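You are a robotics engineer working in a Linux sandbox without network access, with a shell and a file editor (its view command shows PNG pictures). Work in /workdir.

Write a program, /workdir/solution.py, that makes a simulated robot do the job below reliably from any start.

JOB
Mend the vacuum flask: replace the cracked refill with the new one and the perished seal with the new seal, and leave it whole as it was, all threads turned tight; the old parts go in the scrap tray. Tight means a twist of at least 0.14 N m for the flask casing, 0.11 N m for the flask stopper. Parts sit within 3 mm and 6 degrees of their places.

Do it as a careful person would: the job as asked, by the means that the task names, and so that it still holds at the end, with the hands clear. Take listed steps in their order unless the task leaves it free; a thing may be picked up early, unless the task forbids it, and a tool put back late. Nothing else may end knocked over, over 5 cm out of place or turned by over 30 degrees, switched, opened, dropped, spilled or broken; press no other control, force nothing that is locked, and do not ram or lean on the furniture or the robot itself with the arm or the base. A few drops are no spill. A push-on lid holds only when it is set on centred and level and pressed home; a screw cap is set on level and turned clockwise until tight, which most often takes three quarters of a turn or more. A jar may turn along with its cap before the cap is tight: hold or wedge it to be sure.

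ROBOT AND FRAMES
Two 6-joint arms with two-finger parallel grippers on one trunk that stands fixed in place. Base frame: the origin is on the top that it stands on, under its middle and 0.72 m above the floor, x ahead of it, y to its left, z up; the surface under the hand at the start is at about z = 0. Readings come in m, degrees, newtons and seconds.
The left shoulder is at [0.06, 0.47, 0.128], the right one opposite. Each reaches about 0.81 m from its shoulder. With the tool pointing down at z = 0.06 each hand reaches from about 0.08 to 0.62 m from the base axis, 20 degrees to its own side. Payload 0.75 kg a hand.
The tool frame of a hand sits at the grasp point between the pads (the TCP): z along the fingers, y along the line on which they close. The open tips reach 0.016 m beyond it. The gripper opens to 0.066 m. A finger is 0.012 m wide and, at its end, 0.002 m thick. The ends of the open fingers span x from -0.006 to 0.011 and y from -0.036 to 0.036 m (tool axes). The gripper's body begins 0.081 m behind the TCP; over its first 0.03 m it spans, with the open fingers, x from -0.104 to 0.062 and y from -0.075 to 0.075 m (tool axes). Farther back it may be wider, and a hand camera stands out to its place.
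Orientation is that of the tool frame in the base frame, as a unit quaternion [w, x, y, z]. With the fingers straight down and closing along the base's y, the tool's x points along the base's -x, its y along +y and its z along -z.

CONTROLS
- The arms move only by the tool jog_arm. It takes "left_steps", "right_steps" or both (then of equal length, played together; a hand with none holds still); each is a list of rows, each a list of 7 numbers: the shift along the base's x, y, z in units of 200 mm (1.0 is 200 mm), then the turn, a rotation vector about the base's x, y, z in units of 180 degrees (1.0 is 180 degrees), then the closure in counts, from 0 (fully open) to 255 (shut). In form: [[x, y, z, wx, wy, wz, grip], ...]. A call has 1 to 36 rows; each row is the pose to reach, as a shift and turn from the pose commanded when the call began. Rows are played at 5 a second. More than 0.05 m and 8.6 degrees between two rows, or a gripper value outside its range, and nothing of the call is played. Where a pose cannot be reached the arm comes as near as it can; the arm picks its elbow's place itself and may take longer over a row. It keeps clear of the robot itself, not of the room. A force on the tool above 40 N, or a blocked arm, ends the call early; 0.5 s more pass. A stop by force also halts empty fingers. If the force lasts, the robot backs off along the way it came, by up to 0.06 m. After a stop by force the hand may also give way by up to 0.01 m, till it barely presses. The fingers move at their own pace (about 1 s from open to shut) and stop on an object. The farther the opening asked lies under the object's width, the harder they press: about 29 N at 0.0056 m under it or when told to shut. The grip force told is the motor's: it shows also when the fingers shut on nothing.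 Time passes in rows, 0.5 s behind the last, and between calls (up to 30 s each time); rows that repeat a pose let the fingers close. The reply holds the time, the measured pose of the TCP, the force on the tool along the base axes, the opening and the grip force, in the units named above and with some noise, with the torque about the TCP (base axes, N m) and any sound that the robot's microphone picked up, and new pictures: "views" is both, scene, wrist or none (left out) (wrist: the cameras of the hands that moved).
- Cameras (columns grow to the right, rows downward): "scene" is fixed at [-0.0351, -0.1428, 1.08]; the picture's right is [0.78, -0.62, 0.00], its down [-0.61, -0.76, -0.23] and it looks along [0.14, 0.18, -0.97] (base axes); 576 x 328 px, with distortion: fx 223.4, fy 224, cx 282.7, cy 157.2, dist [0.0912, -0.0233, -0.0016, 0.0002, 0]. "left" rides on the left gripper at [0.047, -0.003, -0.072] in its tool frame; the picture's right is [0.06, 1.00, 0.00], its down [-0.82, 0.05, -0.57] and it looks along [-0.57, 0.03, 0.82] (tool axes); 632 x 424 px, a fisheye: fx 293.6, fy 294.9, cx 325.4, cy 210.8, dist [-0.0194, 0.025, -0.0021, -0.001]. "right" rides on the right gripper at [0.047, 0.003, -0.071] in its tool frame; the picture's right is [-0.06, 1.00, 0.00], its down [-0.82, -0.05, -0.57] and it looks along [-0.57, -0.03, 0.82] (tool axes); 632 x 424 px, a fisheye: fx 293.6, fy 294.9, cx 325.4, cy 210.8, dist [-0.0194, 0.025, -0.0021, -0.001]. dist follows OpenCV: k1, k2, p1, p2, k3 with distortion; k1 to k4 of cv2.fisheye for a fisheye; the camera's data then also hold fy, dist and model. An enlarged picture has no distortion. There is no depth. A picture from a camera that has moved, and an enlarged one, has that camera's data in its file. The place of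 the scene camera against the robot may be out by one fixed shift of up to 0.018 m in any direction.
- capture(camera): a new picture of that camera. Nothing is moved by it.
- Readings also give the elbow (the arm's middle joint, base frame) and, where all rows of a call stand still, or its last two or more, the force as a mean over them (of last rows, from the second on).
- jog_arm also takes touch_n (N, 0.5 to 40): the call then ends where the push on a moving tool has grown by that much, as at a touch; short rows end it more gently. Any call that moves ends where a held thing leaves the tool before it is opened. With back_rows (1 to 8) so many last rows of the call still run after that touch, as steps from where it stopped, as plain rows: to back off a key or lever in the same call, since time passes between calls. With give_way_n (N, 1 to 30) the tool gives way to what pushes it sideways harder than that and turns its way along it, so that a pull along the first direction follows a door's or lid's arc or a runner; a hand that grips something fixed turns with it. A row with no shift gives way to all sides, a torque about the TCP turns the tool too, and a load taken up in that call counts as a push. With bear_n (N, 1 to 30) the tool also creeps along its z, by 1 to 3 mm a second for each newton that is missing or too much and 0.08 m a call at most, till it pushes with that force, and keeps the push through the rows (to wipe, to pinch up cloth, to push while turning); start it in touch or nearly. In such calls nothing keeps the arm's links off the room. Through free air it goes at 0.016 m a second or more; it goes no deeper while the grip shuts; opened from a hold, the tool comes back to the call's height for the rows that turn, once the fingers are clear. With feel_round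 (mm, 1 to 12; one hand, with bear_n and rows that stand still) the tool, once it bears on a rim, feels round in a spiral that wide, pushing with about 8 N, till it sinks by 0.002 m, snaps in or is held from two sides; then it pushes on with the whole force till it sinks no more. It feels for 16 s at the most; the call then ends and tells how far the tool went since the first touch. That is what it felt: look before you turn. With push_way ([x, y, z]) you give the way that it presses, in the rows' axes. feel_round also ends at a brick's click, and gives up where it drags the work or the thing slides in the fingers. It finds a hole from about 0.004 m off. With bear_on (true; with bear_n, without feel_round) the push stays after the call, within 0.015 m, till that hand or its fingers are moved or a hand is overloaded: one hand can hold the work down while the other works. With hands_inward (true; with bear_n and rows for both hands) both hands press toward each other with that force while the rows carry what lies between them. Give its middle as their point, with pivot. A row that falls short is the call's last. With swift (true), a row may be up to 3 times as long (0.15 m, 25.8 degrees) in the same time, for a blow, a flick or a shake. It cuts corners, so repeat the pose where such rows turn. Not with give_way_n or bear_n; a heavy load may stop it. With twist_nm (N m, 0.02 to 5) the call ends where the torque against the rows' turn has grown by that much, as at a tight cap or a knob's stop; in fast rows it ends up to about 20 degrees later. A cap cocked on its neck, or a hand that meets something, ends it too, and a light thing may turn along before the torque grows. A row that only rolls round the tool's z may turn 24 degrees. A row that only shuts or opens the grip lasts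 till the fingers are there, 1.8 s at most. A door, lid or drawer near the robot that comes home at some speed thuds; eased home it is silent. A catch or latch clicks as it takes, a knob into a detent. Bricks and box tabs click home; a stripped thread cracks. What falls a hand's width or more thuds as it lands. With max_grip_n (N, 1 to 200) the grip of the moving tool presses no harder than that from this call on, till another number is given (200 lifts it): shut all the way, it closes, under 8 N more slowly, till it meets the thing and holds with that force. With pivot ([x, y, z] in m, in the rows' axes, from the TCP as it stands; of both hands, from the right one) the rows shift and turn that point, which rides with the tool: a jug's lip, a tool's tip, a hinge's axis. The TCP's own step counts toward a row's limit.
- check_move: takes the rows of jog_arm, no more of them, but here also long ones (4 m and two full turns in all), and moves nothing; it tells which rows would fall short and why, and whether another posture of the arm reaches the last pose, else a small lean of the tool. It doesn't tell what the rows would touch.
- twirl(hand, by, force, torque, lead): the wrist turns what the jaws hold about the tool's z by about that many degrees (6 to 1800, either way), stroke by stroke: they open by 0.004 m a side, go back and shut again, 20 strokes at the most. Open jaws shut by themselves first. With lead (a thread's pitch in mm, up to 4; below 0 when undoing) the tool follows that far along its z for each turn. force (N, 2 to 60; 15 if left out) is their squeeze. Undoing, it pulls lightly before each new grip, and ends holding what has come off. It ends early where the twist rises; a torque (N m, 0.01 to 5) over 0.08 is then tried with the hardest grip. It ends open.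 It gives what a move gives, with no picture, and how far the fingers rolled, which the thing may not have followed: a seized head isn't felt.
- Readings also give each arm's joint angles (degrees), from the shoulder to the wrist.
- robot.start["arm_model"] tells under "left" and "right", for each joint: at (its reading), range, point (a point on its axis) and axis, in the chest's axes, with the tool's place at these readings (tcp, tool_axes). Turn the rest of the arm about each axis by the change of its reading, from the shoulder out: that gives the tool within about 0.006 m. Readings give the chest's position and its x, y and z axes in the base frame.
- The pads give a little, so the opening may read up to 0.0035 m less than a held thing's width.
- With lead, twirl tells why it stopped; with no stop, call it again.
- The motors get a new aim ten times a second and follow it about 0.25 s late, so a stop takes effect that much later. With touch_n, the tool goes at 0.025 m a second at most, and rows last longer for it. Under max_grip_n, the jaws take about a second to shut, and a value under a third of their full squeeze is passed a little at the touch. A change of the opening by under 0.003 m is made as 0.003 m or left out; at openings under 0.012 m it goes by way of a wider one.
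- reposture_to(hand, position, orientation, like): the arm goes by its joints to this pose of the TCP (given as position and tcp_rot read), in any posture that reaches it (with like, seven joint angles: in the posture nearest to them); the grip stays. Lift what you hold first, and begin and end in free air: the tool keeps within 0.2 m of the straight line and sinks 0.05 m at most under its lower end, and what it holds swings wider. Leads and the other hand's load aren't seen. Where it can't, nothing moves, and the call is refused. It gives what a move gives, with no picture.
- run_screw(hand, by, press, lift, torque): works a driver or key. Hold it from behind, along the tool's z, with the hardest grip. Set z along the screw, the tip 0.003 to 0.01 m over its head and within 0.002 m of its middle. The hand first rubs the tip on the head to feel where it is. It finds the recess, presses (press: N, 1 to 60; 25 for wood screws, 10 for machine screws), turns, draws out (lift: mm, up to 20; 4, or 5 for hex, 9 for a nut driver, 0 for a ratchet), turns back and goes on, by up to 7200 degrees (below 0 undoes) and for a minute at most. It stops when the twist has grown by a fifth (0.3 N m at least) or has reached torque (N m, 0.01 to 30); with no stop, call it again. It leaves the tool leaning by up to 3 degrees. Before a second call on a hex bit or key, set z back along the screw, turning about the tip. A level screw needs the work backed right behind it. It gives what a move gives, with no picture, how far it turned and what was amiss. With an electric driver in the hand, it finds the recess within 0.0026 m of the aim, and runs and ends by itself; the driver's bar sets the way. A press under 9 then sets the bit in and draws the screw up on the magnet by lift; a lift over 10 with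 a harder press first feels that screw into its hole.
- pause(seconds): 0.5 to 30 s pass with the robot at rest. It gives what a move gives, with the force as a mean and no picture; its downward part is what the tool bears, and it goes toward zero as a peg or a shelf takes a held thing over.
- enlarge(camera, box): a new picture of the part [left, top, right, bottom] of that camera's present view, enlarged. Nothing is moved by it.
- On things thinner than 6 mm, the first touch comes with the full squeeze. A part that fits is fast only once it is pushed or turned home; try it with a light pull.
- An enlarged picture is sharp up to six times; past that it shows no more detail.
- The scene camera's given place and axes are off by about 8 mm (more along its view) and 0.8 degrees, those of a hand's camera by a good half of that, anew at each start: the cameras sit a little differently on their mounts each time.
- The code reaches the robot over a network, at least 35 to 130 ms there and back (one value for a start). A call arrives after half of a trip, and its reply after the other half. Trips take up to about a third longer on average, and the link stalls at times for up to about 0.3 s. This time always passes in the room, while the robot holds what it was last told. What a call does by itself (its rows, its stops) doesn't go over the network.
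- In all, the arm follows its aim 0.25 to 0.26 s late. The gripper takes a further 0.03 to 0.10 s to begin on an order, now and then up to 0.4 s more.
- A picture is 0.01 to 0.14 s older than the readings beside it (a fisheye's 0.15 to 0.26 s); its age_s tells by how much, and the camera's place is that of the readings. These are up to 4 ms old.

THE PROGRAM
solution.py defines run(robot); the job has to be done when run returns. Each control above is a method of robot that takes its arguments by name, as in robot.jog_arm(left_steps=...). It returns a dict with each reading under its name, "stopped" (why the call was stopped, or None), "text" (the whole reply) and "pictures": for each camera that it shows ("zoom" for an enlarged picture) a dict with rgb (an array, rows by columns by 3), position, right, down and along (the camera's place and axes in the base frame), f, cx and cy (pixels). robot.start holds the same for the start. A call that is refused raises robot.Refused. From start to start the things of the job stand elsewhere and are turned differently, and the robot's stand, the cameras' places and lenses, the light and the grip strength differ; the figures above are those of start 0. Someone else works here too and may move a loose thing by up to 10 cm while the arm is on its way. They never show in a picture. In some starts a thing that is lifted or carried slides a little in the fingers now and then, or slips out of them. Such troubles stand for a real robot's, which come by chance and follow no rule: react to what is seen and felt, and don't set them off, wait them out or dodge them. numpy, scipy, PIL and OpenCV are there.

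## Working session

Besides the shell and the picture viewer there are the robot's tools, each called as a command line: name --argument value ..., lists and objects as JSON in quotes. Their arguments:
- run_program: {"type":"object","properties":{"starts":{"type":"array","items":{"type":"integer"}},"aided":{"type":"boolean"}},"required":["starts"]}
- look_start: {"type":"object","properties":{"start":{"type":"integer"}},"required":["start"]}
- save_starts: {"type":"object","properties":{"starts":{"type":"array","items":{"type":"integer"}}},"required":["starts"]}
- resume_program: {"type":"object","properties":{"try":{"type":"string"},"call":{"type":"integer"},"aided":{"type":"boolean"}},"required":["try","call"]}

Start 0 reads:
time_s: 0.0
left_position: [0.3005, 0.4695, 0.3251]
left_tcp_rot: [-0.005, 0.0, 1.0, 0.001]
left_ft_force: [0.5, 0.3, 0.0]
left_wrist_torque: [-0.03, 0.0, 0.01]
left_opening: 0.0661
left_grip_force: 0.1
left_joint angles: [0.2, -19.2, 0.0, 90.9, -0.1, 108.9, 0.2]
left_elbow: [0.0181, 0.47, 0.4311]
right_position: [0.2967, -0.1912, 0.3201]
right_tcp_rot: [-0.005, -0.003, 1.0, -0.005]
right_ft_force: [-0.3, 0.5, -0.4]
right_wrist_torque: [0.02, -0.01, 0.01]
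right_opening: 0.0661
right_grip_force: 0.0
right_joint angles: [49.6, 5.0, 0.0, 66.0, 0.1, 109.9, 49.4]
right_elbow: [0.1151, -0.4051, 0.422]
chest position: [-0.0, -0.0001, 0.1281]
chest axes: [[1.0, -0.0002, 0.0], [0.0002, 1.0, 0.0], [0.0, 0.0, 1.0]]
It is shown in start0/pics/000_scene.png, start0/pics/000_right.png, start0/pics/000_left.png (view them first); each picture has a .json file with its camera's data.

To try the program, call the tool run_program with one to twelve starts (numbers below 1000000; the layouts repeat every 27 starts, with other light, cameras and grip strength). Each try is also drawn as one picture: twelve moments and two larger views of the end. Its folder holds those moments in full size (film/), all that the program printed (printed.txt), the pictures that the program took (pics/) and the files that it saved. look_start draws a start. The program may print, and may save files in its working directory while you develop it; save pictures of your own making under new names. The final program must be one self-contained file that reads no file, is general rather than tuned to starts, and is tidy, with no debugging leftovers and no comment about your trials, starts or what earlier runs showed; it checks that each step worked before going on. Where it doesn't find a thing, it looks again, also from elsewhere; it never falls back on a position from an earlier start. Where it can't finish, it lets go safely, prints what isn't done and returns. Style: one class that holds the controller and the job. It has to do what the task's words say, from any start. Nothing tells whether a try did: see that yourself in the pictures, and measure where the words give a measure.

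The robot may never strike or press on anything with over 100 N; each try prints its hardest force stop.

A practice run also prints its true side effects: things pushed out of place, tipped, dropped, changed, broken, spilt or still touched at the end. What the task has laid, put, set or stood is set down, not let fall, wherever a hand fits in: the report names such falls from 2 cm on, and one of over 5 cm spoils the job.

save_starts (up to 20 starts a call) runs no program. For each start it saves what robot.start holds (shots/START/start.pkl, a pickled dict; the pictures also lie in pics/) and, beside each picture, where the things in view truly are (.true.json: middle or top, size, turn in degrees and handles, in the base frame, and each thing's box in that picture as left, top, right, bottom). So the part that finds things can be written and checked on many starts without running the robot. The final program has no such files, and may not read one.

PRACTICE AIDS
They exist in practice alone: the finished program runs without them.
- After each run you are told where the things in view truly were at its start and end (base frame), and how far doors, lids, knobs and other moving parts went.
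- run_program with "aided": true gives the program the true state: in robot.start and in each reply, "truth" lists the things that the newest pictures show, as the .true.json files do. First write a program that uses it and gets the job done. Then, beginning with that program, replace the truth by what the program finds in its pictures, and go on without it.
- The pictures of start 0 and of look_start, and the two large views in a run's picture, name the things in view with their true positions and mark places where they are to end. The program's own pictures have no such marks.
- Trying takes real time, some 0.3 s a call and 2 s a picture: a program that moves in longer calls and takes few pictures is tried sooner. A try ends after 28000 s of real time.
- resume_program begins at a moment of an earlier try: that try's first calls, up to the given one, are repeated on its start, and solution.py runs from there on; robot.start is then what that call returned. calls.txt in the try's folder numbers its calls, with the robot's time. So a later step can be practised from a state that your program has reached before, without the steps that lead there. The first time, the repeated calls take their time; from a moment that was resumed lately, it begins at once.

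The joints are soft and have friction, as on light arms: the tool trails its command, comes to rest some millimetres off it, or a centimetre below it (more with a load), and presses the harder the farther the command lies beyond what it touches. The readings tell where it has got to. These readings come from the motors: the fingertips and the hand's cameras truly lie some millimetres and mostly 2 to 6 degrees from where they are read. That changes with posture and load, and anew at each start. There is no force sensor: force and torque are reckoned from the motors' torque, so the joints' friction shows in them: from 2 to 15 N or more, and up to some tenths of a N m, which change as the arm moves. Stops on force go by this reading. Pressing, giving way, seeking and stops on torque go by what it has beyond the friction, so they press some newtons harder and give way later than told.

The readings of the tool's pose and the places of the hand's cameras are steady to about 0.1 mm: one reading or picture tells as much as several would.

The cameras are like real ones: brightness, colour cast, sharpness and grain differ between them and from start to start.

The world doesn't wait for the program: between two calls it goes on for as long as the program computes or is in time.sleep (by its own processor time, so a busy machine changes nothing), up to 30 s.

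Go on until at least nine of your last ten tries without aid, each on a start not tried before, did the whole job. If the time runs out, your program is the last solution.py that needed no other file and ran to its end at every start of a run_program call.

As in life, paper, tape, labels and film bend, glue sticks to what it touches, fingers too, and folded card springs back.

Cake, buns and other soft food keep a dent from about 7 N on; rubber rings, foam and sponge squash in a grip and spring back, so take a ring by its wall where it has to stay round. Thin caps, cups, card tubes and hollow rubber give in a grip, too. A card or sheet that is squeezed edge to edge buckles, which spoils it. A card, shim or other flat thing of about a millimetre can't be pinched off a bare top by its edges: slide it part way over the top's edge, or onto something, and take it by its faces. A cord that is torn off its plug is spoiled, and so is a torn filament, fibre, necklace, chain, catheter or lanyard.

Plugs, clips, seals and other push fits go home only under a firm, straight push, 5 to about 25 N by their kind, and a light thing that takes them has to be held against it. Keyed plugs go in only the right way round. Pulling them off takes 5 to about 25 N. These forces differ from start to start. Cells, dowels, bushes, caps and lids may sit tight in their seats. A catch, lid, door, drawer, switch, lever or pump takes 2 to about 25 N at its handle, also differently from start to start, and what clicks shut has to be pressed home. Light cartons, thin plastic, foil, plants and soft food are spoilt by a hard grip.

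```bash
cd /workdir; ls -laR . | head -50; cat start0/pics/*.json; nproc; python3 -c "import sys, numpy, scipy, cv2; print(sys.version, numpy.__version__, scipy.__version__, cv2.__version__)"
```

```text
.:
total 16
drwxr-xr-x  4 agent agent 4096 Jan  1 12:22 .
drwxr-xr-x 22 root  root  4096 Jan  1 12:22 ..
drwxr-xr-x  2 agent agent 4096 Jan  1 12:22 pics
drwxr-xr-x  3 agent agent 4096 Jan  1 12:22 start0

./pics:
total 8
drwxr-xr-x 2 agent agent 4096 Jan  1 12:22 .
drwxr-xr-x 4 agent agent 4096 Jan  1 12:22 ..

./start0:
total 12
drwxr-xr-x 3 agent agent 4096 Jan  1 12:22 .
drwxr-xr-x 4 agent agent 4096 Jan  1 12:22 ..
drwxr-xr-x 2 agent agent 4096 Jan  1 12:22 pics

./start0/pics:
total 964
drwxr-xr-x 2 agent agent   4096 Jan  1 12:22 .
drwxr-xr-x 3 agent agent   4096 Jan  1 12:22 ..
-rw-r--r-- 1 agent agent    274 Jan  1  1970 000_left.json
-rw-r--r-- 1 agent agent 362963 Jan  1  1970 000_left.png
-rw-r--r-- 1 agent agent    275 Jan  1  1970 000_right.json
-rw-r--r-- 1 agent agent 299702 Jan  1  1970 000_right.png
-rw-r--r-- 1 agent agent    276 Jan  1  1970 000_scene.json
-rw-r--r-- 1 agent agent 296249 Jan  1  1970 000_scene.png
{"position": [0.2539, 0.4663, 0.3976], "right": [-0.0612, 0.9981, 0.0022], "down": [0.8229, 0.0492, 0.5661], "along": [0.5648, 0.0365, -0.8244], "f": 293.6, "cx": 325.4, "cy": 210.8, "fy": 294.9, "dist": [-0.0194, 0.025, -0.0021, -0.001], "model": "fisheye", "age_s": 0.193}{"position": [0.2506, -0.1881, 0.3909], "right": [0.054, 0.9985, -0.0105], "down": [0.8232, -0.0385, 0.5666], "along": [0.5652, -0.0393, -0.824], "f": 293.6, "cx": 325.4, "cy": 210.8, "fy": 294.9, "dist": [-0.0194, 0.025, -0.0021, -0.001], "model": "fisheye", "age_s": 0.196}{"position": [-0.0351, -0.1428, 1.08], "right": [0.7813, -0.6242, 0.0], "down": [-0.6073, -0.7602,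 -0.2309], "along": [0.1441, 0.1804, -0.973], "f": 223.4, "cx": 282.7, "cy": 157.2, "fy": 224.0, "dist": [0.0912, -0.0233, -0.0016, 0.0002, 0], "model": "radial", "age_s": 0.108}2
3.13.15 (main, Aug  5 2026, 12:25:43) [GCC 15.3.0] 2.3.5 1.16.1 4.12.0
```

View /workdir/start0/pics/000_scene.png

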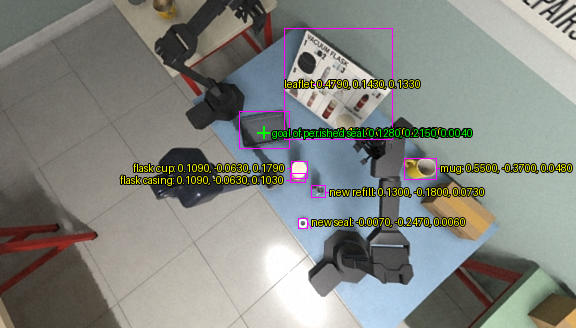

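View /workdir/start0/pics/000_right.png

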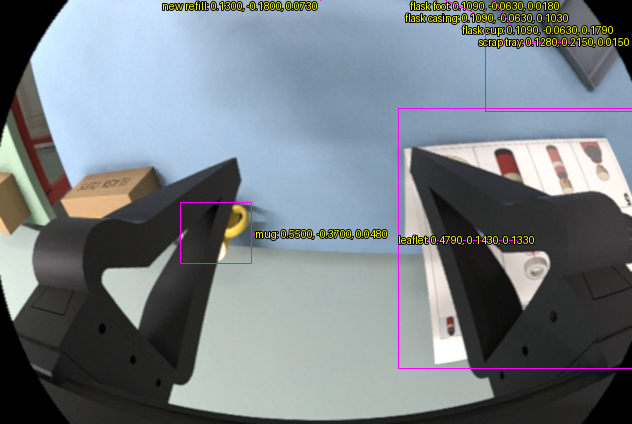

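View /workdir/start0/pics/000_left.png

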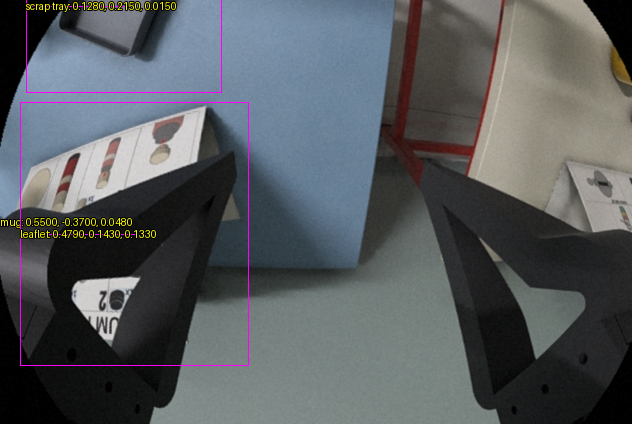

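save_starts --starts '[0,1,2,3,4,5,6,7,8,9,10,11,12,13,14,15,16,17,18,19]'

```text
shots/0: start.pkl, pics/000_scene.true.json, pics/000_right.true.json, pics/000_left.true.json
shots/1: start.pkl, pics/000_scene.true.json, pics/000_right.true.json, pics/000_left.true.json
shots/2: start.pkl, pics/000_scene.true.json, pics/000_right.true.json, pics/000_left.true.json
shots/3: start.pkl, pics/000_scene.true.json, pics/000_right.true.json, pics/000_left.true.json
shots/4: start.pkl, pics/000_scene.true.json, pics/000_right.true.json, pics/000_left.true.json
shots/5: start.pkl, pics/000_scene.true.json, pics/000_right.true.json, pics/000_left.true.json
shots/6: start.pkl, pics/000_scene.true.json, pics/000_right.true.json, pics/000_left.true.json
shots/7: start.pkl, pics/000_scene.true.json, pics/000_right.true.json, pics/000_left.true.json
shots/8: start.pkl, pics/000_scene.true.json, pics/000_right.true.json, pics/000_left.true.json
shots/9: start.pkl, pics/000_scene.true.json, pics/000_right.true.json, pics/000_left.true.json
shots/10: start.pkl, pics/000_scene.true.json, pics/000_right.true.json, pics/000_left.true.json
shots/11: start.pkl, pics/000_scene.true.json, pics/000_right.true.json, pics/000_left.true.json
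shots/12: start.pkl, pics/000_scene.true.json, pics/000_right.true.json, pics/000_left.true.json
shots/13: start.pkl, pics/000_scene.true.json, pics/000_right.true.json, pics/000_left.true.json
shots/14: start.pkl, pics/000_scene.true.json, pics/000_right.true.json, pics/000_left.true.json
shots/15: start.pkl, pics/000_scene.true.json, pics/000_right.true.json, pics/000_left.true.json
shots/16: start.pkl, pics/000_scene.true.json, pics/000_right.true.json, pics/000_left.true.json
shots/17: start.pkl, pics/000_scene.true.json, pics/000_right.true.json, pics/000_left.true.json
shots/18: start.pkl, pics/000_scene.true.json, pics/000_right.true.json, pics/000_left.true.json
shots/19: start.pkl, pics/000_scene.true.json, pics/000_right.true.json, pics/000_left.true.json
```

look_start --start 1

```text
time_s: 0.0
left_position: [0.3006, 0.4694, 0.3249]
left_tcp_rot: [-0.006, 0.0, 1.0, 0.001]
left_ft_force: [-0.2, -0.7, 0.5]
left_wrist_torque: [0.04, -0.02, 0.0]
left_opening: 0.066
left_grip_force: 0.0
left_joint angles: [0.2, -19.1, 0.0, 90.9, -0.1, 108.9, 0.1]
left_elbow: [0.018, 0.4701, 0.431]
right_position: [0.3282, -0.4588, 0.3215]
right_tcp_rot: [-0.006, 0.0, 1.0, -0.002]
right_ft_force: [0.4, -0.8, 0.5]
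right_wrist_torque: [0.01, -0.03, 0.0]
right_opening: 0.066
right_grip_force: 0.1
right_joint angles: [2.5, -14.2, 0.0, 87.2, -0.2, 107.7, 2.3]
right_elbow: [0.0441, -0.4711, 0.4329]
chest position: [-0.0001, 0.0001, 0.1279]
chest axes: [[1.0, -0.0002, 0.0], [0.0002, 1.0, 0.0], [0.0, 0.0, 1.0]]
pictures: runs/002_start1/pics/000_scene.png, runs/002_start1/pics/000_right.png, runs/002_start1/pics/000_left.png
```

```bash
cd /workdir; cat shots/0/pics/000_scene.true.json | python3 -m json.tool | head -400 | tr -d ' \n'; echo; python3 -c "
import pickle
d=pickle.load(open('shots/0/start.pkl','rb'))
for k,v in d.items():
    if k=='pictures':
        for c,p in v.items(): print(c,{a:(b if a!='rgb' else b.shape) for a,b in p.items()})
    else: print(k,':',v)
"
```

```text
{"time_s":0.0,"things":[{"name":"flaskfoot","centre":[0.109,-0.063,0.018],"size":[0.062,0.062,0.036],"yaw":-128.0,"tilt":0,"foot_top_z":[0.0,0.036]},{"name":"newrefill","centre":[0.13,-0.18,0.073],"size":[0.047,0.047,0.145],"yaw":154.0,"tilt":0,"foot_top_z":[0.0,0.145],"box":[311,185,325,197]},{"name":"newseal","centre":[-0.007,-0.247,0.006],"size":[0.041,0.041,0.012],"yaw":104.0,"tilt":0,"foot_top_z":[0.0,0.012],"box":[298,218,307,228]},{"name":"flaskcasing","centre":[0.109,-0.063,0.103],"size":[0.062,0.062,0.158],"yaw":-128.0,"tilt":0,"foot_top_z":[0.024,0.182],"box":[290,173,305,182]},{"name":"flaskcup","centre":[0.109,-0.063,0.179],"size":[0.062,0.062,0.048],"yaw":-128.0,"tilt":0,"foot_top_z":[0.155,0.203],"box":[291,161,307,178]},{"name":"scraptray","top":[0.128,0.215,0.004],"size":[0.144,0.224],"yaw":-118.0},{"name":"mug","centre":[0.55,-0.37,0.048],"size":[0.116,0.078,0.095],"yaw":110.0,"tilt":0,"foot_top_z":[0.0,0.095],"handles":[[0.532,-0.32,0.056]],"box":[404,158,436,179]},{"name":"leaflet","centre":[0.479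,0.143,0.133],"size":[0.42,0.193,0.265],"yaw":-79.0,"tilt":0,"foot_top_z":[0.0,0.265],"box":[284,28,392,139]},{"name":"scraptray","centre":[0.128,0.215,0.015],"size":[0.15,0.23,0.03],"yaw":-118.0,"tilt":0,"foot_top_z":[0.0,0.03],"box":[239,111,289,148]}]}
stopped : None
text : time_s: 0.0
left_position: [0.3005, 0.4695, 0.3251]
left_tcp_rot: [-0.005, 0.0, 1.0, 0.001]
left_ft_force: [0.5, 0.3, 0.0]
left_wrist_torque: [-0.03, 0.0, 0.01]
left_opening: 0.0661
left_grip_force: 0.1
left_joint angles: [0.2, -19.2, 0.0, 90.9, -0.1, 108.9, 0.2]
left_elbow: [0.0181, 0.47, 0.4311]
right_position: [0.2967, -0.1912, 0.3201]
right_tcp_rot: [-0.005, -0.003, 1.0, -0.005]
right_ft_force: [-0.3, 0.5, -0.4]
right_wrist_torque: [0.02, -0.01, 0.01]
right_opening: 0.0661
right_grip_force: 0.0
right_joint angles: [49.6, 5.0, 0.0, 66.0, 0.1, 109.9, 49.4]
right_elbow: [0.1151, -0.4051, 0.422]
chest position: [-0.0, -0.0001, 0.1281]
chest axes: [[1.0, -0.0002, 0.0], [0.0002, 1.0, 0.0], [0.0, 0.0, 1.0]]
time_s : 0.0
left_position : [0.3005, 0.4695, 0.3251]
left_tcp_rot : [-0.005, 0.0, 1.0, 0.001]
left_ft_force : [0.5, 0.3, 0.0]
left_wrist_torque : [-0.03, 0.0, 0.01]
left_opening : 0.0661
left_grip_force : 0.1
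left_joint angles : [0.2, -19.2, 0.0, 90.9, -0.1, 108.9, 0.2]
left_elbow : [0.0181, 0.47, 0.4311]
right_position : [0.2967, -0.1912, 0.3201]
right_tcp_rot : [-0.005, -0.003, 1.0, -0.005]
right_ft_force : [-0.3, 0.5, -0.4]
right_wrist_torque : [0.02, -0.01, 0.01]
right_opening : 0.0661
right_grip_force : 0.0
right_joint angles : [49.6, 5.0, 0.0, 66.0, 0.1, 109.9, 49.4]
right_elbow : [0.1151, -0.4051, 0.422]
chest position : [-0.0, -0.0001, 0.1281]
chest axes : [[1.0, -0.0002, 0.0], [0.0002, 1.0, 0.0], [0.0, 0.0, 1.0]]
scene {'position': array([-0.0351, -0.1428,  1.08  ]), 'right': array([ 0.7813, -0.6242,  0.    ]), 'down': array([-0.6073, -0.7602, -0.2309]), 'along': array([ 0.1441,  0.1804, -0.973 ]), 'f': 223.4, 'cx': 282.7, 'cy': 157.2, 'fy': 224.0, 'dist': array([ 0.0912, -0.0233, -0.0016,  0.0002,  0.    ]), 'model': 'radial', 'age_s': 0.108, 'rgb': (328, 576, 3)}
right {'position': array([ 0.2506, -0.1881,  0.3909]), 'right': array([ 0.054 ,  0.9985, -0.0105]), 'down': array([ 0.8232, -0.0385,  0.5666]), 'along': array([ 0.5652, -0.0393, -0.824 ]), 'f': 293.6, 'cx': 325.4, 'cy': 210.8, 'fy': 294.9, 'dist': array([-0.0194,  0.025 , -0.0021, -0.001 ]), 'model': 'fisheye', 'age_s': 0.196, 'rgb': (424, 632, 3)}
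left {'position': array([0.2539, 0.4663, 0.3976]), 'right': array([-0.0612,  0.9981,  0.0022]), 'down': array([0.8229, 0.0492, 0.5661]), 'along': array([ 0.5648,  0.0365, -0.8244]), 'f': 293.6, 'cx': 325.4, 'cy': 210.8, 'fy': 294.9, 'dist': array([-0.0194,  0.025 , -0.0021, -0.001 ]), 'model': 'fisheye', 'age_s': 0.193, 'rgb': (424, 632, 3)}
arm_model : {'left': {'at': [0.19, -19.16, 0.0, 90.92, -0.1, 108.9, 0.15], 'range': [[-175.0, 175.0], [-104.0, 70.0], [0.0, 0.0], [2.0, 178.0], [-175.0, 175.0], [-105.0, 126.0], [-175.0, 175.0]], 'point': [[0.06, 0.47, -0.048], [0.06, 0.47, 0.0], [0.06, 0.47, 0.0], [0.0178, 0.4701, 0.303], [0.2078, 0.4695, 0.3655], [0.3027, 0.4692, 0.3968], [0.3015, 0.4694, 0.2921]], 'axis': [[0.0, 0.0, -1.0], [0.0033, 1.0, 0.0], [0.0, 0.0, 0.0], [0.0033, 1.0, 0.0], [-0.9498, 0.0032, -0.3129], [0.0028, 1.0, 0.0016], [0.0116, -0.0016, 0.9999]], 'slides': [False, False, False, False, False, False, False], 'tcp': [0.3005, 0.4695, 0.1971], 'tool_axes': [[-0.9999, -0.0006, 0.0108], [-0.0006, 1.0, 0.0016], [-0.0108, 0.0016, -0.9999]]}, 'right': {'at': [49.64, 4.96, 0.0, 65.96, 0.14, 109.95, 49.35], 'range': [[-175.0, 175.0], [-104.0, 70.0], [0.0, 0.0], [2.0, 178.0], [-175.0, 175.0], [-105.0, 126.0], [-175.0, 175.0]], 'point': [[0.06, -0.47, -0.048], [0.06, -0.47, 0.0], [0.06, -0.47, 0.0], [0.1152, -0.405, 0.2938], [0.2376, -0.261, 0.3591], [0.2989, -0.189, 0.3918], [0.2976, -0.19, 0.2871]], 'axis': [[0.0, 0.0, 1.0], [-0.7619, 0.6476, 0.0], [0.0, 0.0, 0.0], [-0.7619, 0.6476, 0.0], [0.6121, 0.7201, 0.3269], [-0.7625, 0.647, 0.0024], [-0.0116, -0.01, -0.9999]], 'slides': [False, False, False, False, False, False, False], 'tcp': [0.2966, -0.191, 0.1921], 'tool_axes': [[-0.9999, -0.0049, 0.0109], [-0.005, 0.9999, -0.01], [-0.0108, -0.01, -0.9999]]}}
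```

View /workdir/runs/002_start1/pics/000_scene.png

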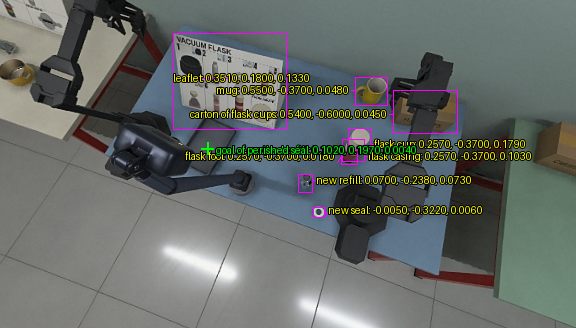

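```bash
cd /workdir; cat > tools_sum.py <<'E'
import pickle, json, sys, glob, numpy as np
np.set_printoptions(precision=3, suppress=True)
for s in sorted(int(p.split('/')[1]) for p in glob.glob('shots/*')):
    d=pickle.load(open(f'shots/{s}/start.pkl','rb'))
    th={}
    for c in ['scene','left','right']:
        for t in json.load(open(f'shots/{s}/pics/000_{c}.true.json'))['things']:
            if 'centre' in t: th[t['name']]=t
    p=d['pictures']['scene']
    print(s,'cam',p['position'],p['along'],p['f'],p['rgb'].shape,'L',d['left_position'],'R',d['right_position'], d['chest position'])
    print('    ',' | '.join(f"{n} {t['centre'][0]:.3f},{t['centre'][1]:.3f} y{t['yaw']:.0f}" for n,t in th.items() if n not in('flask cup','flask foot')))
    print('    ',' | '.join(f"{n} {t['size']}" for n,t in th.items() if 'flask' in n or 'new' in n or 'tray' in n))
E
python3 tools_sum.py
```

```text
0 cam [-0.035 -0.143  1.08 ] [ 0.144  0.18  -0.973] 223.4 (328, 576, 3) L [0.3005, 0.4695, 0.3251] R [0.2967, -0.1912, 0.3201] [-0.0, -0.0001, 0.1281]
     new refill 0.130,-0.180 y154 | new seal -0.007,-0.247 y104 | flask casing 0.109,-0.063 y-128 | mug 0.550,-0.370 y110 | leaflet 0.479,0.143 y-79 | scrap tray 0.128,0.215 y-118
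     flask foot [0.062, 0.062, 0.036] | new refill [0.047, 0.047, 0.145] | new seal [0.041, 0.041, 0.012] | flask casing [0.062, 0.062, 0.158] | flask cup [0.062, 0.062, 0.048] | scrap tray [0.15, 0.23, 0.03]
1 cam [-0.21  -0.248  1.106] [ 0.329  0.119 -0.937] 280.3 (328, 576, 3) L [0.3006, 0.4694, 0.3249] R [0.3282, -0.4588, 0.3215] [-0.0001, 0.0001, 0.1279]
     new refill 0.070,-0.238 y-73 | new seal -0.005,-0.322 y68 | flask casing 0.257,-0.370 y-112 | mug 0.550,-0.370 y110 | carton of flask cups 0.540,-0.600 y-85 | leaflet 0.351,0.180 y-86
     flask foot [0.062, 0.062, 0.036] | new refill [0.047, 0.047, 0.145] | new seal [0.041, 0.041, 0.012] | flask casing [0.062, 0.062, 0.158] | flask cup [0.062, 0.062, 0.048] | carton of flask cups [0.2, 0.13, 0.09]
2 cam [0.3   0.075 1.042] [-0.193 -0.139 -0.971] 284.9 (328, 576, 3) L [0.2818, 0.3092, 0.3213] R [0.3008, -0.4697, 0.3255] [0.0, -0.0, 0.1279]
     new refill -0.003,0.104 y82 | new seal 0.122,0.237 y69 | flask casing 0.086,0.119 y61
     flask foot [0.062, 0.062, 0.036] | new refill [0.047, 0.047, 0.145] | new seal [0.041, 0.041, 0.012] | flask casing [0.062, 0.062, 0.158] | flask cup [0.062, 0.062, 0.048]
3 cam [-0.106 -0.166  1.084] [ 0.309  0.098 -0.946] 261.5 (328, 576, 3) L [0.3006, 0.4695, 0.3251] R [0.2902, -0.391, 0.3222] [-0.0, -0.0, 0.128]
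     new refill -0.021,-0.317 y58 | new seal 0.130,-0.303 y87 | flask casing 0.034,-0.152 y-109 | leaflet 0.381,0.264 y-79 | mug 0.550,-0.370 y110 | carton of flask cups 0.540,-0.600 y-85
     flask foot [0.062, 0.062, 0.036] | new refill [0.047, 0.047, 0.145] | new seal [0.041, 0.041, 0.012] | flask casing [0.062, 0.062, 0.158] | flask cup [0.062, 0.062, 0.048] | carton of flask cups [0.2, 0.13, 0.09]
4 cam [-0.181  0.045  0.999] [ 0.296 -0.092 -0.951] 371.0 (328, 576, 3) L [0.2723, 0.0958, 0.32] R [0.2902, -0.2013, 0.3212] [-0.0, 0.0002, 0.128]
     new refill 0.051,-0.205 y9 | new seal 0.023,-0.279 y-79 | flask casing 0.182,-0.051 y-148 | leaflet 0.339,0.221 y-92 | scrap tray 0.089,0.186 y-82 | mug 0.550,-0.270 y110
     flask foot [0.062, 0.062, 0.036] | new refill [0.047, 0.047, 0.145] | new seal [0.041, 0.041, 0.012] | flask casing [0.062, 0.062, 0.158] | flask cup [0.062, 0.062, 0.048] | scrap tray [0.15, 0.23, 0.03]
5 cam [-0.754 -0.876  1.353] [ 0.535  0.516 -0.669] 449.3 (328, 576, 3) L [0.301, 0.4698, 0.3247] R [0.3279, -0.3895, 0.3213] [0.0001, -0.0002, 0.1279]
     new refill 0.187,-0.148 y171 | new seal 0.048,-0.095 y92 | flask casing 0.074,-0.225 y-75 | leaflet 0.331,0.335 y-91 | carton of flask cups 0.540,-0.500 y-85 | mug 0.550,-0.270 y110 | scrap tray 0.072,0.266 y-84
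     flask foot [0.062, 0.062, 0.036] | new refill [0.047, 0.047, 0.145] | new seal [0.041, 0.041, 0.012] | flask casing [0.062, 0.062, 0.158] | flask cup [0.062, 0.062, 0.048] | carton of flask cups [0.2, 0.13, 0.09] | scrap tray [0.15, 0.23, 0.03]
6 cam [-0.198  0.3    1.062] [ 0.372 -0.187 -0.909] 294.5 (328, 576, 3) L [0.3007, 0.4696, 0.3247] R [0.3544, -0.4176, 0.3215] [-0.0001, 0.0001, 0.1279]
     new refill 0.036,-0.119 y7 | new seal 0.146,-0.128 y79 | flask casing 0.261,-0.201 y-80 | mug 0.500,-0.320 y110 | leaflet 0.371,0.253 y-105 | carton of flask cups 0.490,-0.550 y-85
     flask foot [0.062, 0.062, 0.036] | new refill [0.047, 0.047, 0.145] | new seal [0.041, 0.041, 0.012] | flask casing [0.062, 0.062, 0.158] | flask cup [0.062, 0.062, 0.048] | carton of flask cups [0.2, 0.13, 0.09]
7 cam [ 0.306 -0.254  1.071] [-0.183  0.286 -0.941] 429.3 (328, 576, 3) L [0.2954, 0.1946, 0.3205] R [0.3006, -0.4703, 0.3253] [-0.0001, -0.0, 0.1279]
     new refill 0.197,0.186 y18 | new seal 0.175,0.351 y-57 | flask casing 0.181,0.065 y70
     flask foot [0.062, 0.062, 0.036] | new refill [0.047, 0.047, 0.145] | new seal [0.041, 0.041, 0.012] | flask casing [0.062, 0.062, 0.158] | flask cup [0.062, 0.062, 0.048]
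8 cam [0.6   0.046 1.3  ] [-0.354  0.007 -0.935] 449.3 (328, 576, 3) L [0.2694, 0.1043, 0.3201] R [0.2722, -0.0968, 0.3195] [-0.0002, 0.0001, 0.1279]
     new refill 0.152,0.331 y-174 | new seal 0.088,0.202 y-25 | flask casing 0.240,0.039 y51 | scrap tray 0.126,-0.156 y88
     flask foot [0.062, 0.062, 0.036] | new refill [0.047, 0.047, 0.145] | new seal [0.041, 0.041, 0.012] | flask casing [0.062, 0.062, 0.158] | flask cup [0.062, 0.062, 0.048] | scrap tray [0.15, 0.23, 0.03]
9 cam [-0.148  0.238  1.039] [ 0.327 -0.141 -0.934] 400.0 (328, 576, 3) L [0.301, 0.4697, 0.3253] R [0.2898, -0.2018, 0.3208] [-0.0, -0.0, 0.1281]
     new refill 0.025,-0.116 y119 | new seal 0.237,-0.302 y-56 | flask casing 0.138,-0.079 y-59 | leaflet 0.362,0.062 y-93 | mug 0.550,-0.370 y110
     flask foot [0.062, 0.062, 0.036] | new refill [0.047, 0.047, 0.145] | new seal [0.041, 0.041, 0.012] | flask casing [0.062, 0.062, 0.158] | flask cup [0.062, 0.062, 0.048]
10 cam [-0.175  0.401  1.314] [ 0.272 -0.229 -0.935] 449.3 (328, 576, 3) L [0.2662, 0.1121, 0.3202] R [0.2771, -0.0816, 0.3195] [-0.0, -0.0, 0.128]
     new refill 0.200,-0.203 y-79 | new seal 0.110,-0.149 y-33 | flask casing 0.103,-0.040 y-86 | leaflet 0.512,0.258 y-86 | scrap tray 0.082,0.187 y0 | mug 0.550,-0.170 y110
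     flask foot [0.062, 0.062, 0.036] | new refill [0.047, 0.047, 0.145] | new seal [0.041, 0.041, 0.012] | flask casing [0.062, 0.062, 0.158] | flask cup [0.062, 0.062, 0.048] | scrap tray [0.15, 0.23, 0.03]
11 cam [-0.224 -0.026  1.082] [ 0.322 -0.006 -0.947] 416.6 (328, 576, 3) L [0.3006, 0.4701, 0.3251] R [0.2885, -0.3948, 0.3218] [-0.0, 0.0001, 0.1279]
     new refill 0.039,-0.199 y20 | new seal 0.138,-0.166 y-5 | flask casing 0.046,-0.279 y-87 | leaflet 0.312,0.273 y-86 | carton of flask cups 0.490,-0.450 y-85 | mug 0.500,-0.220 y110
     flask foot [0.062, 0.062, 0.036] | new refill [0.047, 0.047, 0.145] | new seal [0.041, 0.041, 0.012] | flask casing [0.062, 0.062, 0.158] | flask cup [0.062, 0.062, 0.048] | carton of flask cups [0.2, 0.13, 0.09]
12 cam [-0.733 -0.686  0.945] [ 0.683  0.469 -0.561] 449.3 (328, 576, 3) L [0.2776, 0.3133, 0.3217] R [0.301, -0.4701, 0.3251] [0.0001, 0.0002, 0.1279]
     new refill 0.042,-0.175 y62 | new seal 0.091,0.046 y-54 | flask casing 0.184,0.002 y-108 | leaflet 0.375,0.255 y-94 | carton of flask cups 0.540,-0.500 y-85 | scrap tray 0.095,0.198 y-91 | mug 0.550,-0.270 y110
     flask foot [0.062, 0.062, 0.036] | new refill [0.047, 0.047, 0.145] | new seal [0.041, 0.041, 0.012] | flask casing [0.062, 0.062, 0.158] | flask cup [0.062, 0.062, 0.048] | carton of flask cups [0.2, 0.13, 0.09] | scrap tray [0.15, 0.23, 0.03]
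13 cam [-0.31  -0.093  1.076] [ 0.41   0.035 -0.912] 371.4 (328, 576, 3) L [0.3009, 0.4705, 0.3247] R [0.307, -0.4185, 0.3214] [0.0, -0.0001, 0.1281]
     new refill -0.084,-0.269 y163 | new seal 0.026,-0.296 y175 | flask casing 0.000,-0.149 y-116 | mug 0.450,-0.370 y110 | carton of flask cups 0.440,-0.600 y-85 | leaflet 0.315,0.093 y-98
     flask foot [0.062, 0.062, 0.036] | new refill [0.047, 0.047, 0.145] | new seal [0.041, 0.041, 0.012] | flask casing [0.062, 0.062, 0.158] | flask cup [0.062, 0.062, 0.048] | carton of flask cups [0.2, 0.13, 0.09]
14 cam [0.448 0.043 1.156] [-0.351 -0.106 -0.93 ] 381.7 (328, 576, 3) L [0.301, 0.4709, 0.3635] R [0.2723, -0.3183, 0.3672] [-0.0, 0.0001, 0.1279]
     new refill 0.083,0.262 y-173 | new seal 0.157,0.093 y-124 | flask casing 0.117,-0.073 y136
     flask foot [0.062, 0.062, 0.036] | new refill [0.047, 0.047, 0.145] | new seal [0.041, 0.041, 0.012] | flask casing [0.062, 0.062, 0.158] | flask cup [0.062, 0.062, 0.048]
15 cam [-0.245  0.068  1.048] [ 0.363 -0.135 -0.922] 359.9 (328, 576, 3) L [0.2862, 0.2078, 0.3208] R [0.3955, -0.4711, 0.203] [0.0001, 0.0002, 0.1281]
     new refill 0.240,-0.399 y-93 | new seal 0.002,-0.289 y-177 | flask casing 0.122,0.013 y-50 | mug 0.550,-0.370 y110 | carton of flask cups 0.540,-0.600 y-85 | leaflet 0.454,0.192 y-82 | scrap tray 0.078,0.221 y-92
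     flask foot [0.062, 0.062, 0.036] | new refill [0.047, 0.047, 0.145] | new seal [0.041, 0.041, 0.012] | flask casing [0.062, 0.062, 0.158] | flask cup [0.062, 0.062, 0.048] | carton of flask cups [0.2, 0.13, 0.09] | scrap tray [0.15, 0.23, 0.03]
16 cam [-0.165  0.032  1.159] [ 0.237 -0.017 -0.971] 424.1 (328, 576, 3) L [0.2703, 0.2288, 0.3207] R [0.3008, -0.4703, 0.3255] [0.0001, 0.0001, 0.1279]
     new refill 0.149,-0.287 y69 | new seal 0.011,-0.101 y132 | flask casing 0.167,0.010 y-32 | leaflet 0.396,0.365 y-86 | scrap tray 0.140,0.177 y-99 | carton of flask cups 0.540,-0.500 y-85 | mug 0.550,-0.270 y110
     flask foot [0.062, 0.062, 0.036] | new refill [0.047, 0.047, 0.145] | new seal [0.041, 0.041, 0.012] | flask casing [0.062, 0.062, 0.158] | flask cup [0.062, 0.062, 0.048] | scrap tray [0.15, 0.23, 0.03] | carton of flask cups [0.2, 0.13, 0.09]
17 cam [-0.141  0.124  1.05 ] [ 0.314  0.005 -0.949] 321.9 (328, 576, 3) L [0.3009, 0.4708, 0.3399] R [0.2745, -0.3159, 0.3436] [-0.0, -0.0001, 0.128]
     new refill 0.018,-0.256 y46 | new seal 0.310,-0.213 y-158 | flask casing 0.053,-0.114 y-67 | leaflet 0.443,0.186 y-98 | mug 0.550,-0.270 y110 | carton of flask cups 0.540,-0.500 y-85
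     flask foot [0.062, 0.062, 0.036] | new refill [0.047, 0.047, 0.145] | new seal [0.041, 0.041, 0.012] | flask casing [0.062, 0.062, 0.158] | flask cup [0.062, 0.062, 0.048] | carton of flask cups [0.2, 0.13, 0.09]
18 cam [ 0.435 -0.115  1.04 ] [-0.308  0.101 -0.946] 437.1 (328, 576, 3) L [0.3125, 0.3354, 0.3213] R [0.3005, -0.4696, 0.3248] [0.0001, 0.0001, 0.1281]
     new refill 0.132,0.210 y118 | new seal 0.190,0.381 y-68 | flask casing 0.024,0.216 y137 | scrap tray 0.114,-0.222 y101
     flask foot [0.062, 0.062, 0.036] | new refill [0.047, 0.047, 0.145] | new seal [0.041, 0.041, 0.012] | flask casing [0.062, 0.062, 0.158] | flask cup [0.062, 0.062, 0.048] | scrap tray [0.15, 0.23, 0.03]
19 cam [-0.069 -0.181  1.042] [ 0.232  0.028 -0.972] 336.1 (328, 576, 3) L [0.2759, 0.2221, 0.3211] R [0.3005, -0.4701, 0.3253] [0.0001, 0.0001, 0.1282]
     new refill 0.212,-0.064 y64 | new seal 0.059,-0.116 y-112 | flask casing 0.118,-0.031 y-107 | leaflet 0.435,0.118 y-80 | scrap tray 0.076,0.212 y-87 | carton of flask cups 0.540,-0.500 y-85 | mug 0.550,-0.270 y110
     flask foot [0.062, 0.062, 0.036] | new refill [0.047, 0.047, 0.145] | new seal [0.041, 0.041, 0.012] | flask casing [0.062, 0.062, 0.158] | flask cup [0.062, 0.062, 0.048] | scrap tray [0.15, 0.23, 0.03] | carton of flask cups [0.2, 0.13, 0.09]
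```

save_starts --starts '[20,21,22,23,24,25,26,27,28,29,30,31,32,33,34,35,36,37,38,39]'

```text
shots/20: start.pkl, pics/000_scene.true.json, pics/000_right.true.json, pics/000_left.true.json
shots/21: start.pkl, pics/000_scene.true.json, pics/000_right.true.json, pics/000_left.true.json
shots/22: start.pkl, pics/000_scene.true.json, pics/000_right.true.json, pics/000_left.true.json
shots/23: start.pkl, pics/000_scene.true.json, pics/000_right.true.json, pics/000_left.true.json
shots/24: start.pkl, pics/000_scene.true.json, pics/000_right.true.json, pics/000_left.true.json
shots/25: start.pkl, pics/000_scene.true.json, pics/000_right.true.json, pics/000_left.true.json
shots/26: start.pkl, pics/000_scene.true.json, pics/000_right.true.json, pics/000_left.true.json
shots/27: start.pkl, pics/000_scene.true.json, pics/000_right.true.json, pics/000_left.true.json
shots/28: start.pkl, pics/000_scene.true.json, pics/000_right.true.json, pics/000_left.true.json
shots/29: start.pkl, pics/000_scene.true.json, pics/000_right.true.json, pics/000_left.true.json
shots/30: start.pkl, pics/000_scene.true.json, pics/000_right.true.json, pics/000_left.true.json
shots/31: start.pkl, pics/000_scene.true.json, pics/000_right.true.json, pics/000_left.true.json
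shots/32: start.pkl, pics/000_scene.true.json, pics/000_right.true.json, pics/000_left.true.json
shots/33: start.pkl, pics/000_scene.true.json, pics/000_right.true.json, pics/000_left.true.json
shots/34: start.pkl, pics/000_scene.true.json, pics/000_right.true.json, pics/000_left.true.json
shots/35: start.pkl, pics/000_scene.true.json, pics/000_right.true.json, pics/000_left.true.json
shots/36: start.pkl, pics/000_scene.true.json, pics/000_right.true.json, pics/000_left.true.json
shots/37: start.pkl, pics/000_scene.true.json, pics/000_right.true.json, pics/000_left.true.json
shots/38: start.pkl, pics/000_scene.true.json, pics/000_right.true.json, pics/000_left.true.json
shots/39: start.pkl, pics/000_scene.true.json, pics/000_right.true.json, pics/000_left.true.json
```

```bash
cd /workdir; python3 tools_sum.py | grep -v '\[0.062' | tail -40; cat > mont.py <<'E'
import sys, cv2, numpy as np
def mont(paths, cols, out, scale=1.0, labels=None):
    ims=[cv2.imread(p) if isinstance(p,str) else p for p in paths]
    h=max(i.shape[0] for i in ims); w=max(i.shape[1] for i in ims)
    rows=(len(ims)+cols-1)//cols
    M=np.zeros((rows*h,cols*w,3),np.uint8)
    for k,i in enumerate(ims):
        i=i.copy()
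        lab=labels[k] if labels else (paths[k][-28:] if isinstance(paths[k],str) else str(k))
        cv2.putText(i,str(lab),(4,14),0,0.45,(0,255,255),1)
        M[(k//cols)*h:(k//cols)*h+i.shape[0],(k%cols)*w:(k%cols)*w+i.shape[1]]=i
    if scale!=1: M=cv2.resize(M,None,fx=scale,fy=scale,interpolation=cv2.INTER_AREA)
    cv2.imwrite(out,M)
if __name__=='__main__':
    mont(sys.argv[3:],int(sys.argv[2]),sys.argv[1])
E
mkdir -p v; python3 mont.py v/a.png 3 $(for i in 0 1 2 3 4 5 6 7 8 9 10 11; do echo shots/$i/pics/000_scene.png; done); python3 mont.py v/b.png 3 $(for i in `seq 12 26`; do echo shots/$i/pics/000_scene.png; done)
```

```text
20 cam [ 0.408 -0.246  0.995] [-0.294  0.243 -0.924] 449.3 (328, 576, 3) L [0.2674, 0.3225, 0.3566] R [0.3008, -0.4706, 0.3252] [0.0001, -0.0001, 0.1279]
     new refill 0.016,0.228 y-55 | new seal 0.208,0.229 y34 | flask casing 0.100,0.137 y79
21 cam [ 0.28  -0.306  1.087] [-0.127  0.33  -0.935] 376.5 (328, 576, 3) L [0.2922, 0.398, 0.364] R [0.3006, -0.4698, 0.3248] [0.0001, -0.0, 0.1281]
     new refill 0.010,0.286 y22 | new seal 0.127,0.203 y133 | flask casing 0.251,0.340 y60
22 cam [0.379 0.077 1.04 ] [-0.241 -0.11  -0.964] 296.4 (328, 576, 3) L [0.2462, 0.3385, 0.3775] R [0.3008, -0.4692, 0.3249] [-0.0002, -0.0001, 0.1279]
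     new refill 0.153,0.139 y79 | new seal 0.250,-0.018 y161 | flask casing 0.184,0.281 y117 | scrap tray 0.134,-0.206 y54
23 cam [0.3   0.117 1.172] [-0.157  0.024 -0.987] 441.0 (328, 576, 3) L [0.3641, 0.4552, 0.3216] R [0.3007, -0.4702, 0.3251] [0.0001, -0.0002, 0.1279]
     new refill 0.141,0.359 y-89 | new seal 0.207,0.437 y-174 | flask casing 0.197,0.159 y57
24 cam [ 0.367 -0.266  0.904] [-0.293  0.233 -0.927] 359.5 (328, 576, 3) L [0.28, 0.0704, 0.3195] R [0.3078, -0.1736, 0.3202] [0.0001, -0.0, 0.1281]
     new refill 0.200,0.045 y100 | new seal 0.039,0.200 y68 | flask casing 0.119,0.019 y73 | scrap tray 0.139,-0.221 y127
25 cam [-0.214 -0.783  0.674] [ 0.419  0.749 -0.514] 449.3 (328, 576, 3) L [0.2965, 0.4047, 0.3218] R [0.3006, -0.4697, 0.325] [-0.0, 0.0, 0.1281]
     new refill 0.010,-0.212 y-87 | new seal 0.208,-0.288 y116 | flask casing 0.106,0.041 y-106 | leaflet 0.369,0.320 y-81 | carton of flask cups 0.540,-0.500 y-85 | scrap tray 0.077,0.259 y-93 | mug 0.550,-0.270 y110
26 cam [-0.112 -0.217  1.007] [ 0.273  0.243 -0.931] 260.2 (328, 576, 3) L [0.3009, 0.4694, 0.325] R [0.308, -0.2834, 0.3212] [0.0001, -0.0001, 0.128]
     new refill 0.046,-0.239 y-75 | new seal -0.004,-0.168 y-165 | flask casing 0.120,-0.087 y-41 | mug 0.550,-0.370 y110 | leaflet 0.458,0.014 y-92
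27 cam [-0.334 -0.029  1.344] [ 0.319  0.013 -0.948] 449.3 (328, 576, 3) L [0.2775, 0.0801, 0.3198] R [0.2838, -0.2105, 0.3206] [-0.0001, 0.0, 0.1279]
     new refill 0.130,-0.180 y154 | new seal -0.007,-0.247 y104 | flask casing 0.109,-0.063 y-128 | leaflet 0.479,0.143 y-79 | scrap tray 0.128,0.215 y-118 | mug 0.550,-0.370 y110
28 cam [-0.178 -0.168  1.103] [ 0.334  0.054 -0.941] 264.2 (328, 576, 3) L [0.3006, 0.4695, 0.3249] R [0.2823, -0.3594, 0.3218] [0.0001, 0.0, 0.1279]
     new refill 0.070,-0.238 y-73 | new seal -0.005,-0.322 y68 | flask casing 0.257,-0.370 y-112 | leaflet 0.351,0.180 y-86 | mug 0.550,-0.370 y110 | carton of flask cups 0.540,-0.600 y-85
29 cam [0.357 0.04  1.124] [-0.273 -0.069 -0.96 ] 357.3 (328, 576, 3) L [0.358, 0.4449, 0.3213] R [0.301, -0.4698, 0.3252] [0.0001, 0.0001, 0.128]
     new refill -0.003,0.104 y82 | new seal 0.122,0.237 y69 | flask casing 0.086,0.119 y61
30 cam [-0.241 -0.372  1.376] [ 0.257  0.319 -0.912] 378.7 (328, 576, 3) L [0.3004, 0.4697, 0.3249] R [0.273, -0.3854, 0.3826] [-0.0001, 0.0, 0.128]
     new refill -0.021,-0.317 y58 | new seal 0.130,-0.303 y87 | flask casing 0.034,-0.152 y-109 | leaflet 0.381,0.264 y-79 | mug 0.550,-0.370 y110
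31 cam [-0.272 -0.616  0.678] [ 0.375  0.707 -0.6  ] 349.1 (328, 576, 3) L [0.3005, 0.4696, 0.3249] R [0.2541, -0.1369, 0.3207] [-0.0001, -0.0, 0.1281]
     new refill 0.051,-0.205 y9 | new seal 0.023,-0.279 y-79 | flask casing 0.182,-0.051 y-148 | leaflet 0.339,0.221 y-92 | mug 0.550,-0.270 y110
32 cam [-0.264 -0.021  1.119] [ 0.346  0.    -0.938] 427.9 (328, 576, 3) L [0.3009, 0.4697, 0.3247] R [0.3531, -0.483, 0.3219] [0.0001, -0.0, 0.1279]
     new refill 0.187,-0.148 y171 | new seal 0.048,-0.095 y92 | flask casing 0.074,-0.225 y-75 | leaflet 0.331,0.335 y-91 | carton of flask cups 0.540,-0.500 y-85 | mug 0.550,-0.270 y110 | scrap tray 0.072,0.266 y-84
33 cam [-0.507 -0.398  0.805] [ 0.658  0.407 -0.633] 446.2 (328, 576, 3) L [0.3007, 0.4699, 0.3246] R [0.341, -0.4095, 0.3216] [0.0001, -0.0, 0.128]
     new refill 0.036,-0.119 y7 | new seal 0.146,-0.128 y79 | flask casing 0.261,-0.201 y-80 | leaflet 0.371,0.253 y-105 | mug 0.500,-0.320 y110 | carton of flask cups 0.490,-0.550 y-85
34 cam [ 0.315 -0.243  1.071] [-0.189  0.275 -0.943] 436.1 (328, 576, 3) L [0.2796, 0.217, 0.3208] R [0.3006, -0.4702, 0.325] [-0.0, -0.0, 0.1279]
     new refill 0.197,0.186 y18 | new seal 0.175,0.351 y-57 | flask casing 0.181,0.065 y70
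35 cam [ 0.289 -0.128  1.001] [-0.162  0.107 -0.981] 373.4 (328, 576, 3) L [0.3077, 0.1741, 0.3206] R [0.2775, -0.0806, 0.3199] [-0.0002, -0.0001, 0.1278]
     new refill 0.152,0.331 y-174 | new seal 0.088,0.202 y-25 | flask casing 0.240,0.039 y51 | scrap tray 0.126,-0.156 y88
36 cam [-0.188 -0.065  1.033] [ 0.391  0.102 -0.915] 411.7 (328, 576, 3) L [0.3011, 0.4695, 0.3251] R [0.2734, -0.2243, 0.3212] [0.0003, 0.0001, 0.128]
     new refill 0.025,-0.116 y119 | new seal 0.237,-0.302 y-56 | flask casing 0.138,-0.079 y-59 | leaflet 0.362,0.062 y-93 | mug 0.550,-0.370 y110
37 cam [-0.041  0.315  0.997] [ 0.224 -0.26  -0.939] 421.6 (328, 576, 3) L [0.2595, 0.1265, 0.3208] R [0.2597, -0.1258, 0.3202] [-0.0001, -0.0001, 0.1279]
     new refill 0.200,-0.203 y-79 | new seal 0.110,-0.149 y-33 | flask casing 0.103,-0.040 y-86 | scrap tray 0.082,0.187 y0 | leaflet 0.512,0.258 y-86 | mug 0.550,-0.170 y110
38 cam [-0.216  0.038  1.072] [ 0.304  0.001 -0.953] 410.6 (328, 576, 3) L [0.3008, 0.47, 0.3251] R [0.3267, -0.3555, 0.3218] [0.0, 0.0001, 0.128]
     new refill 0.039,-0.199 y20 | new seal 0.138,-0.166 y-5 | flask casing 0.046,-0.279 y-87 | leaflet 0.312,0.273 y-86 | carton of flask cups 0.490,-0.450 y-85 | mug 0.500,-0.220 y110
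39 cam [-0.391  0.058  1.381] [ 0.391 -0.068 -0.918] 449.3 (328, 576, 3) L [0.2732, 0.2252, 0.3211] R [0.3008, -0.47, 0.3252] [-0.0, -0.0, 0.128]
     new refill 0.042,-0.175 y62 | new seal 0.091,0.046 y-54 | flask casing 0.184,0.002 y-108 | leaflet 0.375,0.255 y-94 | scrap tray 0.095,0.198 y-91 | carton of flask cups 0.540,-0.500 y-85 | mug 0.550,-0.270 y110
```

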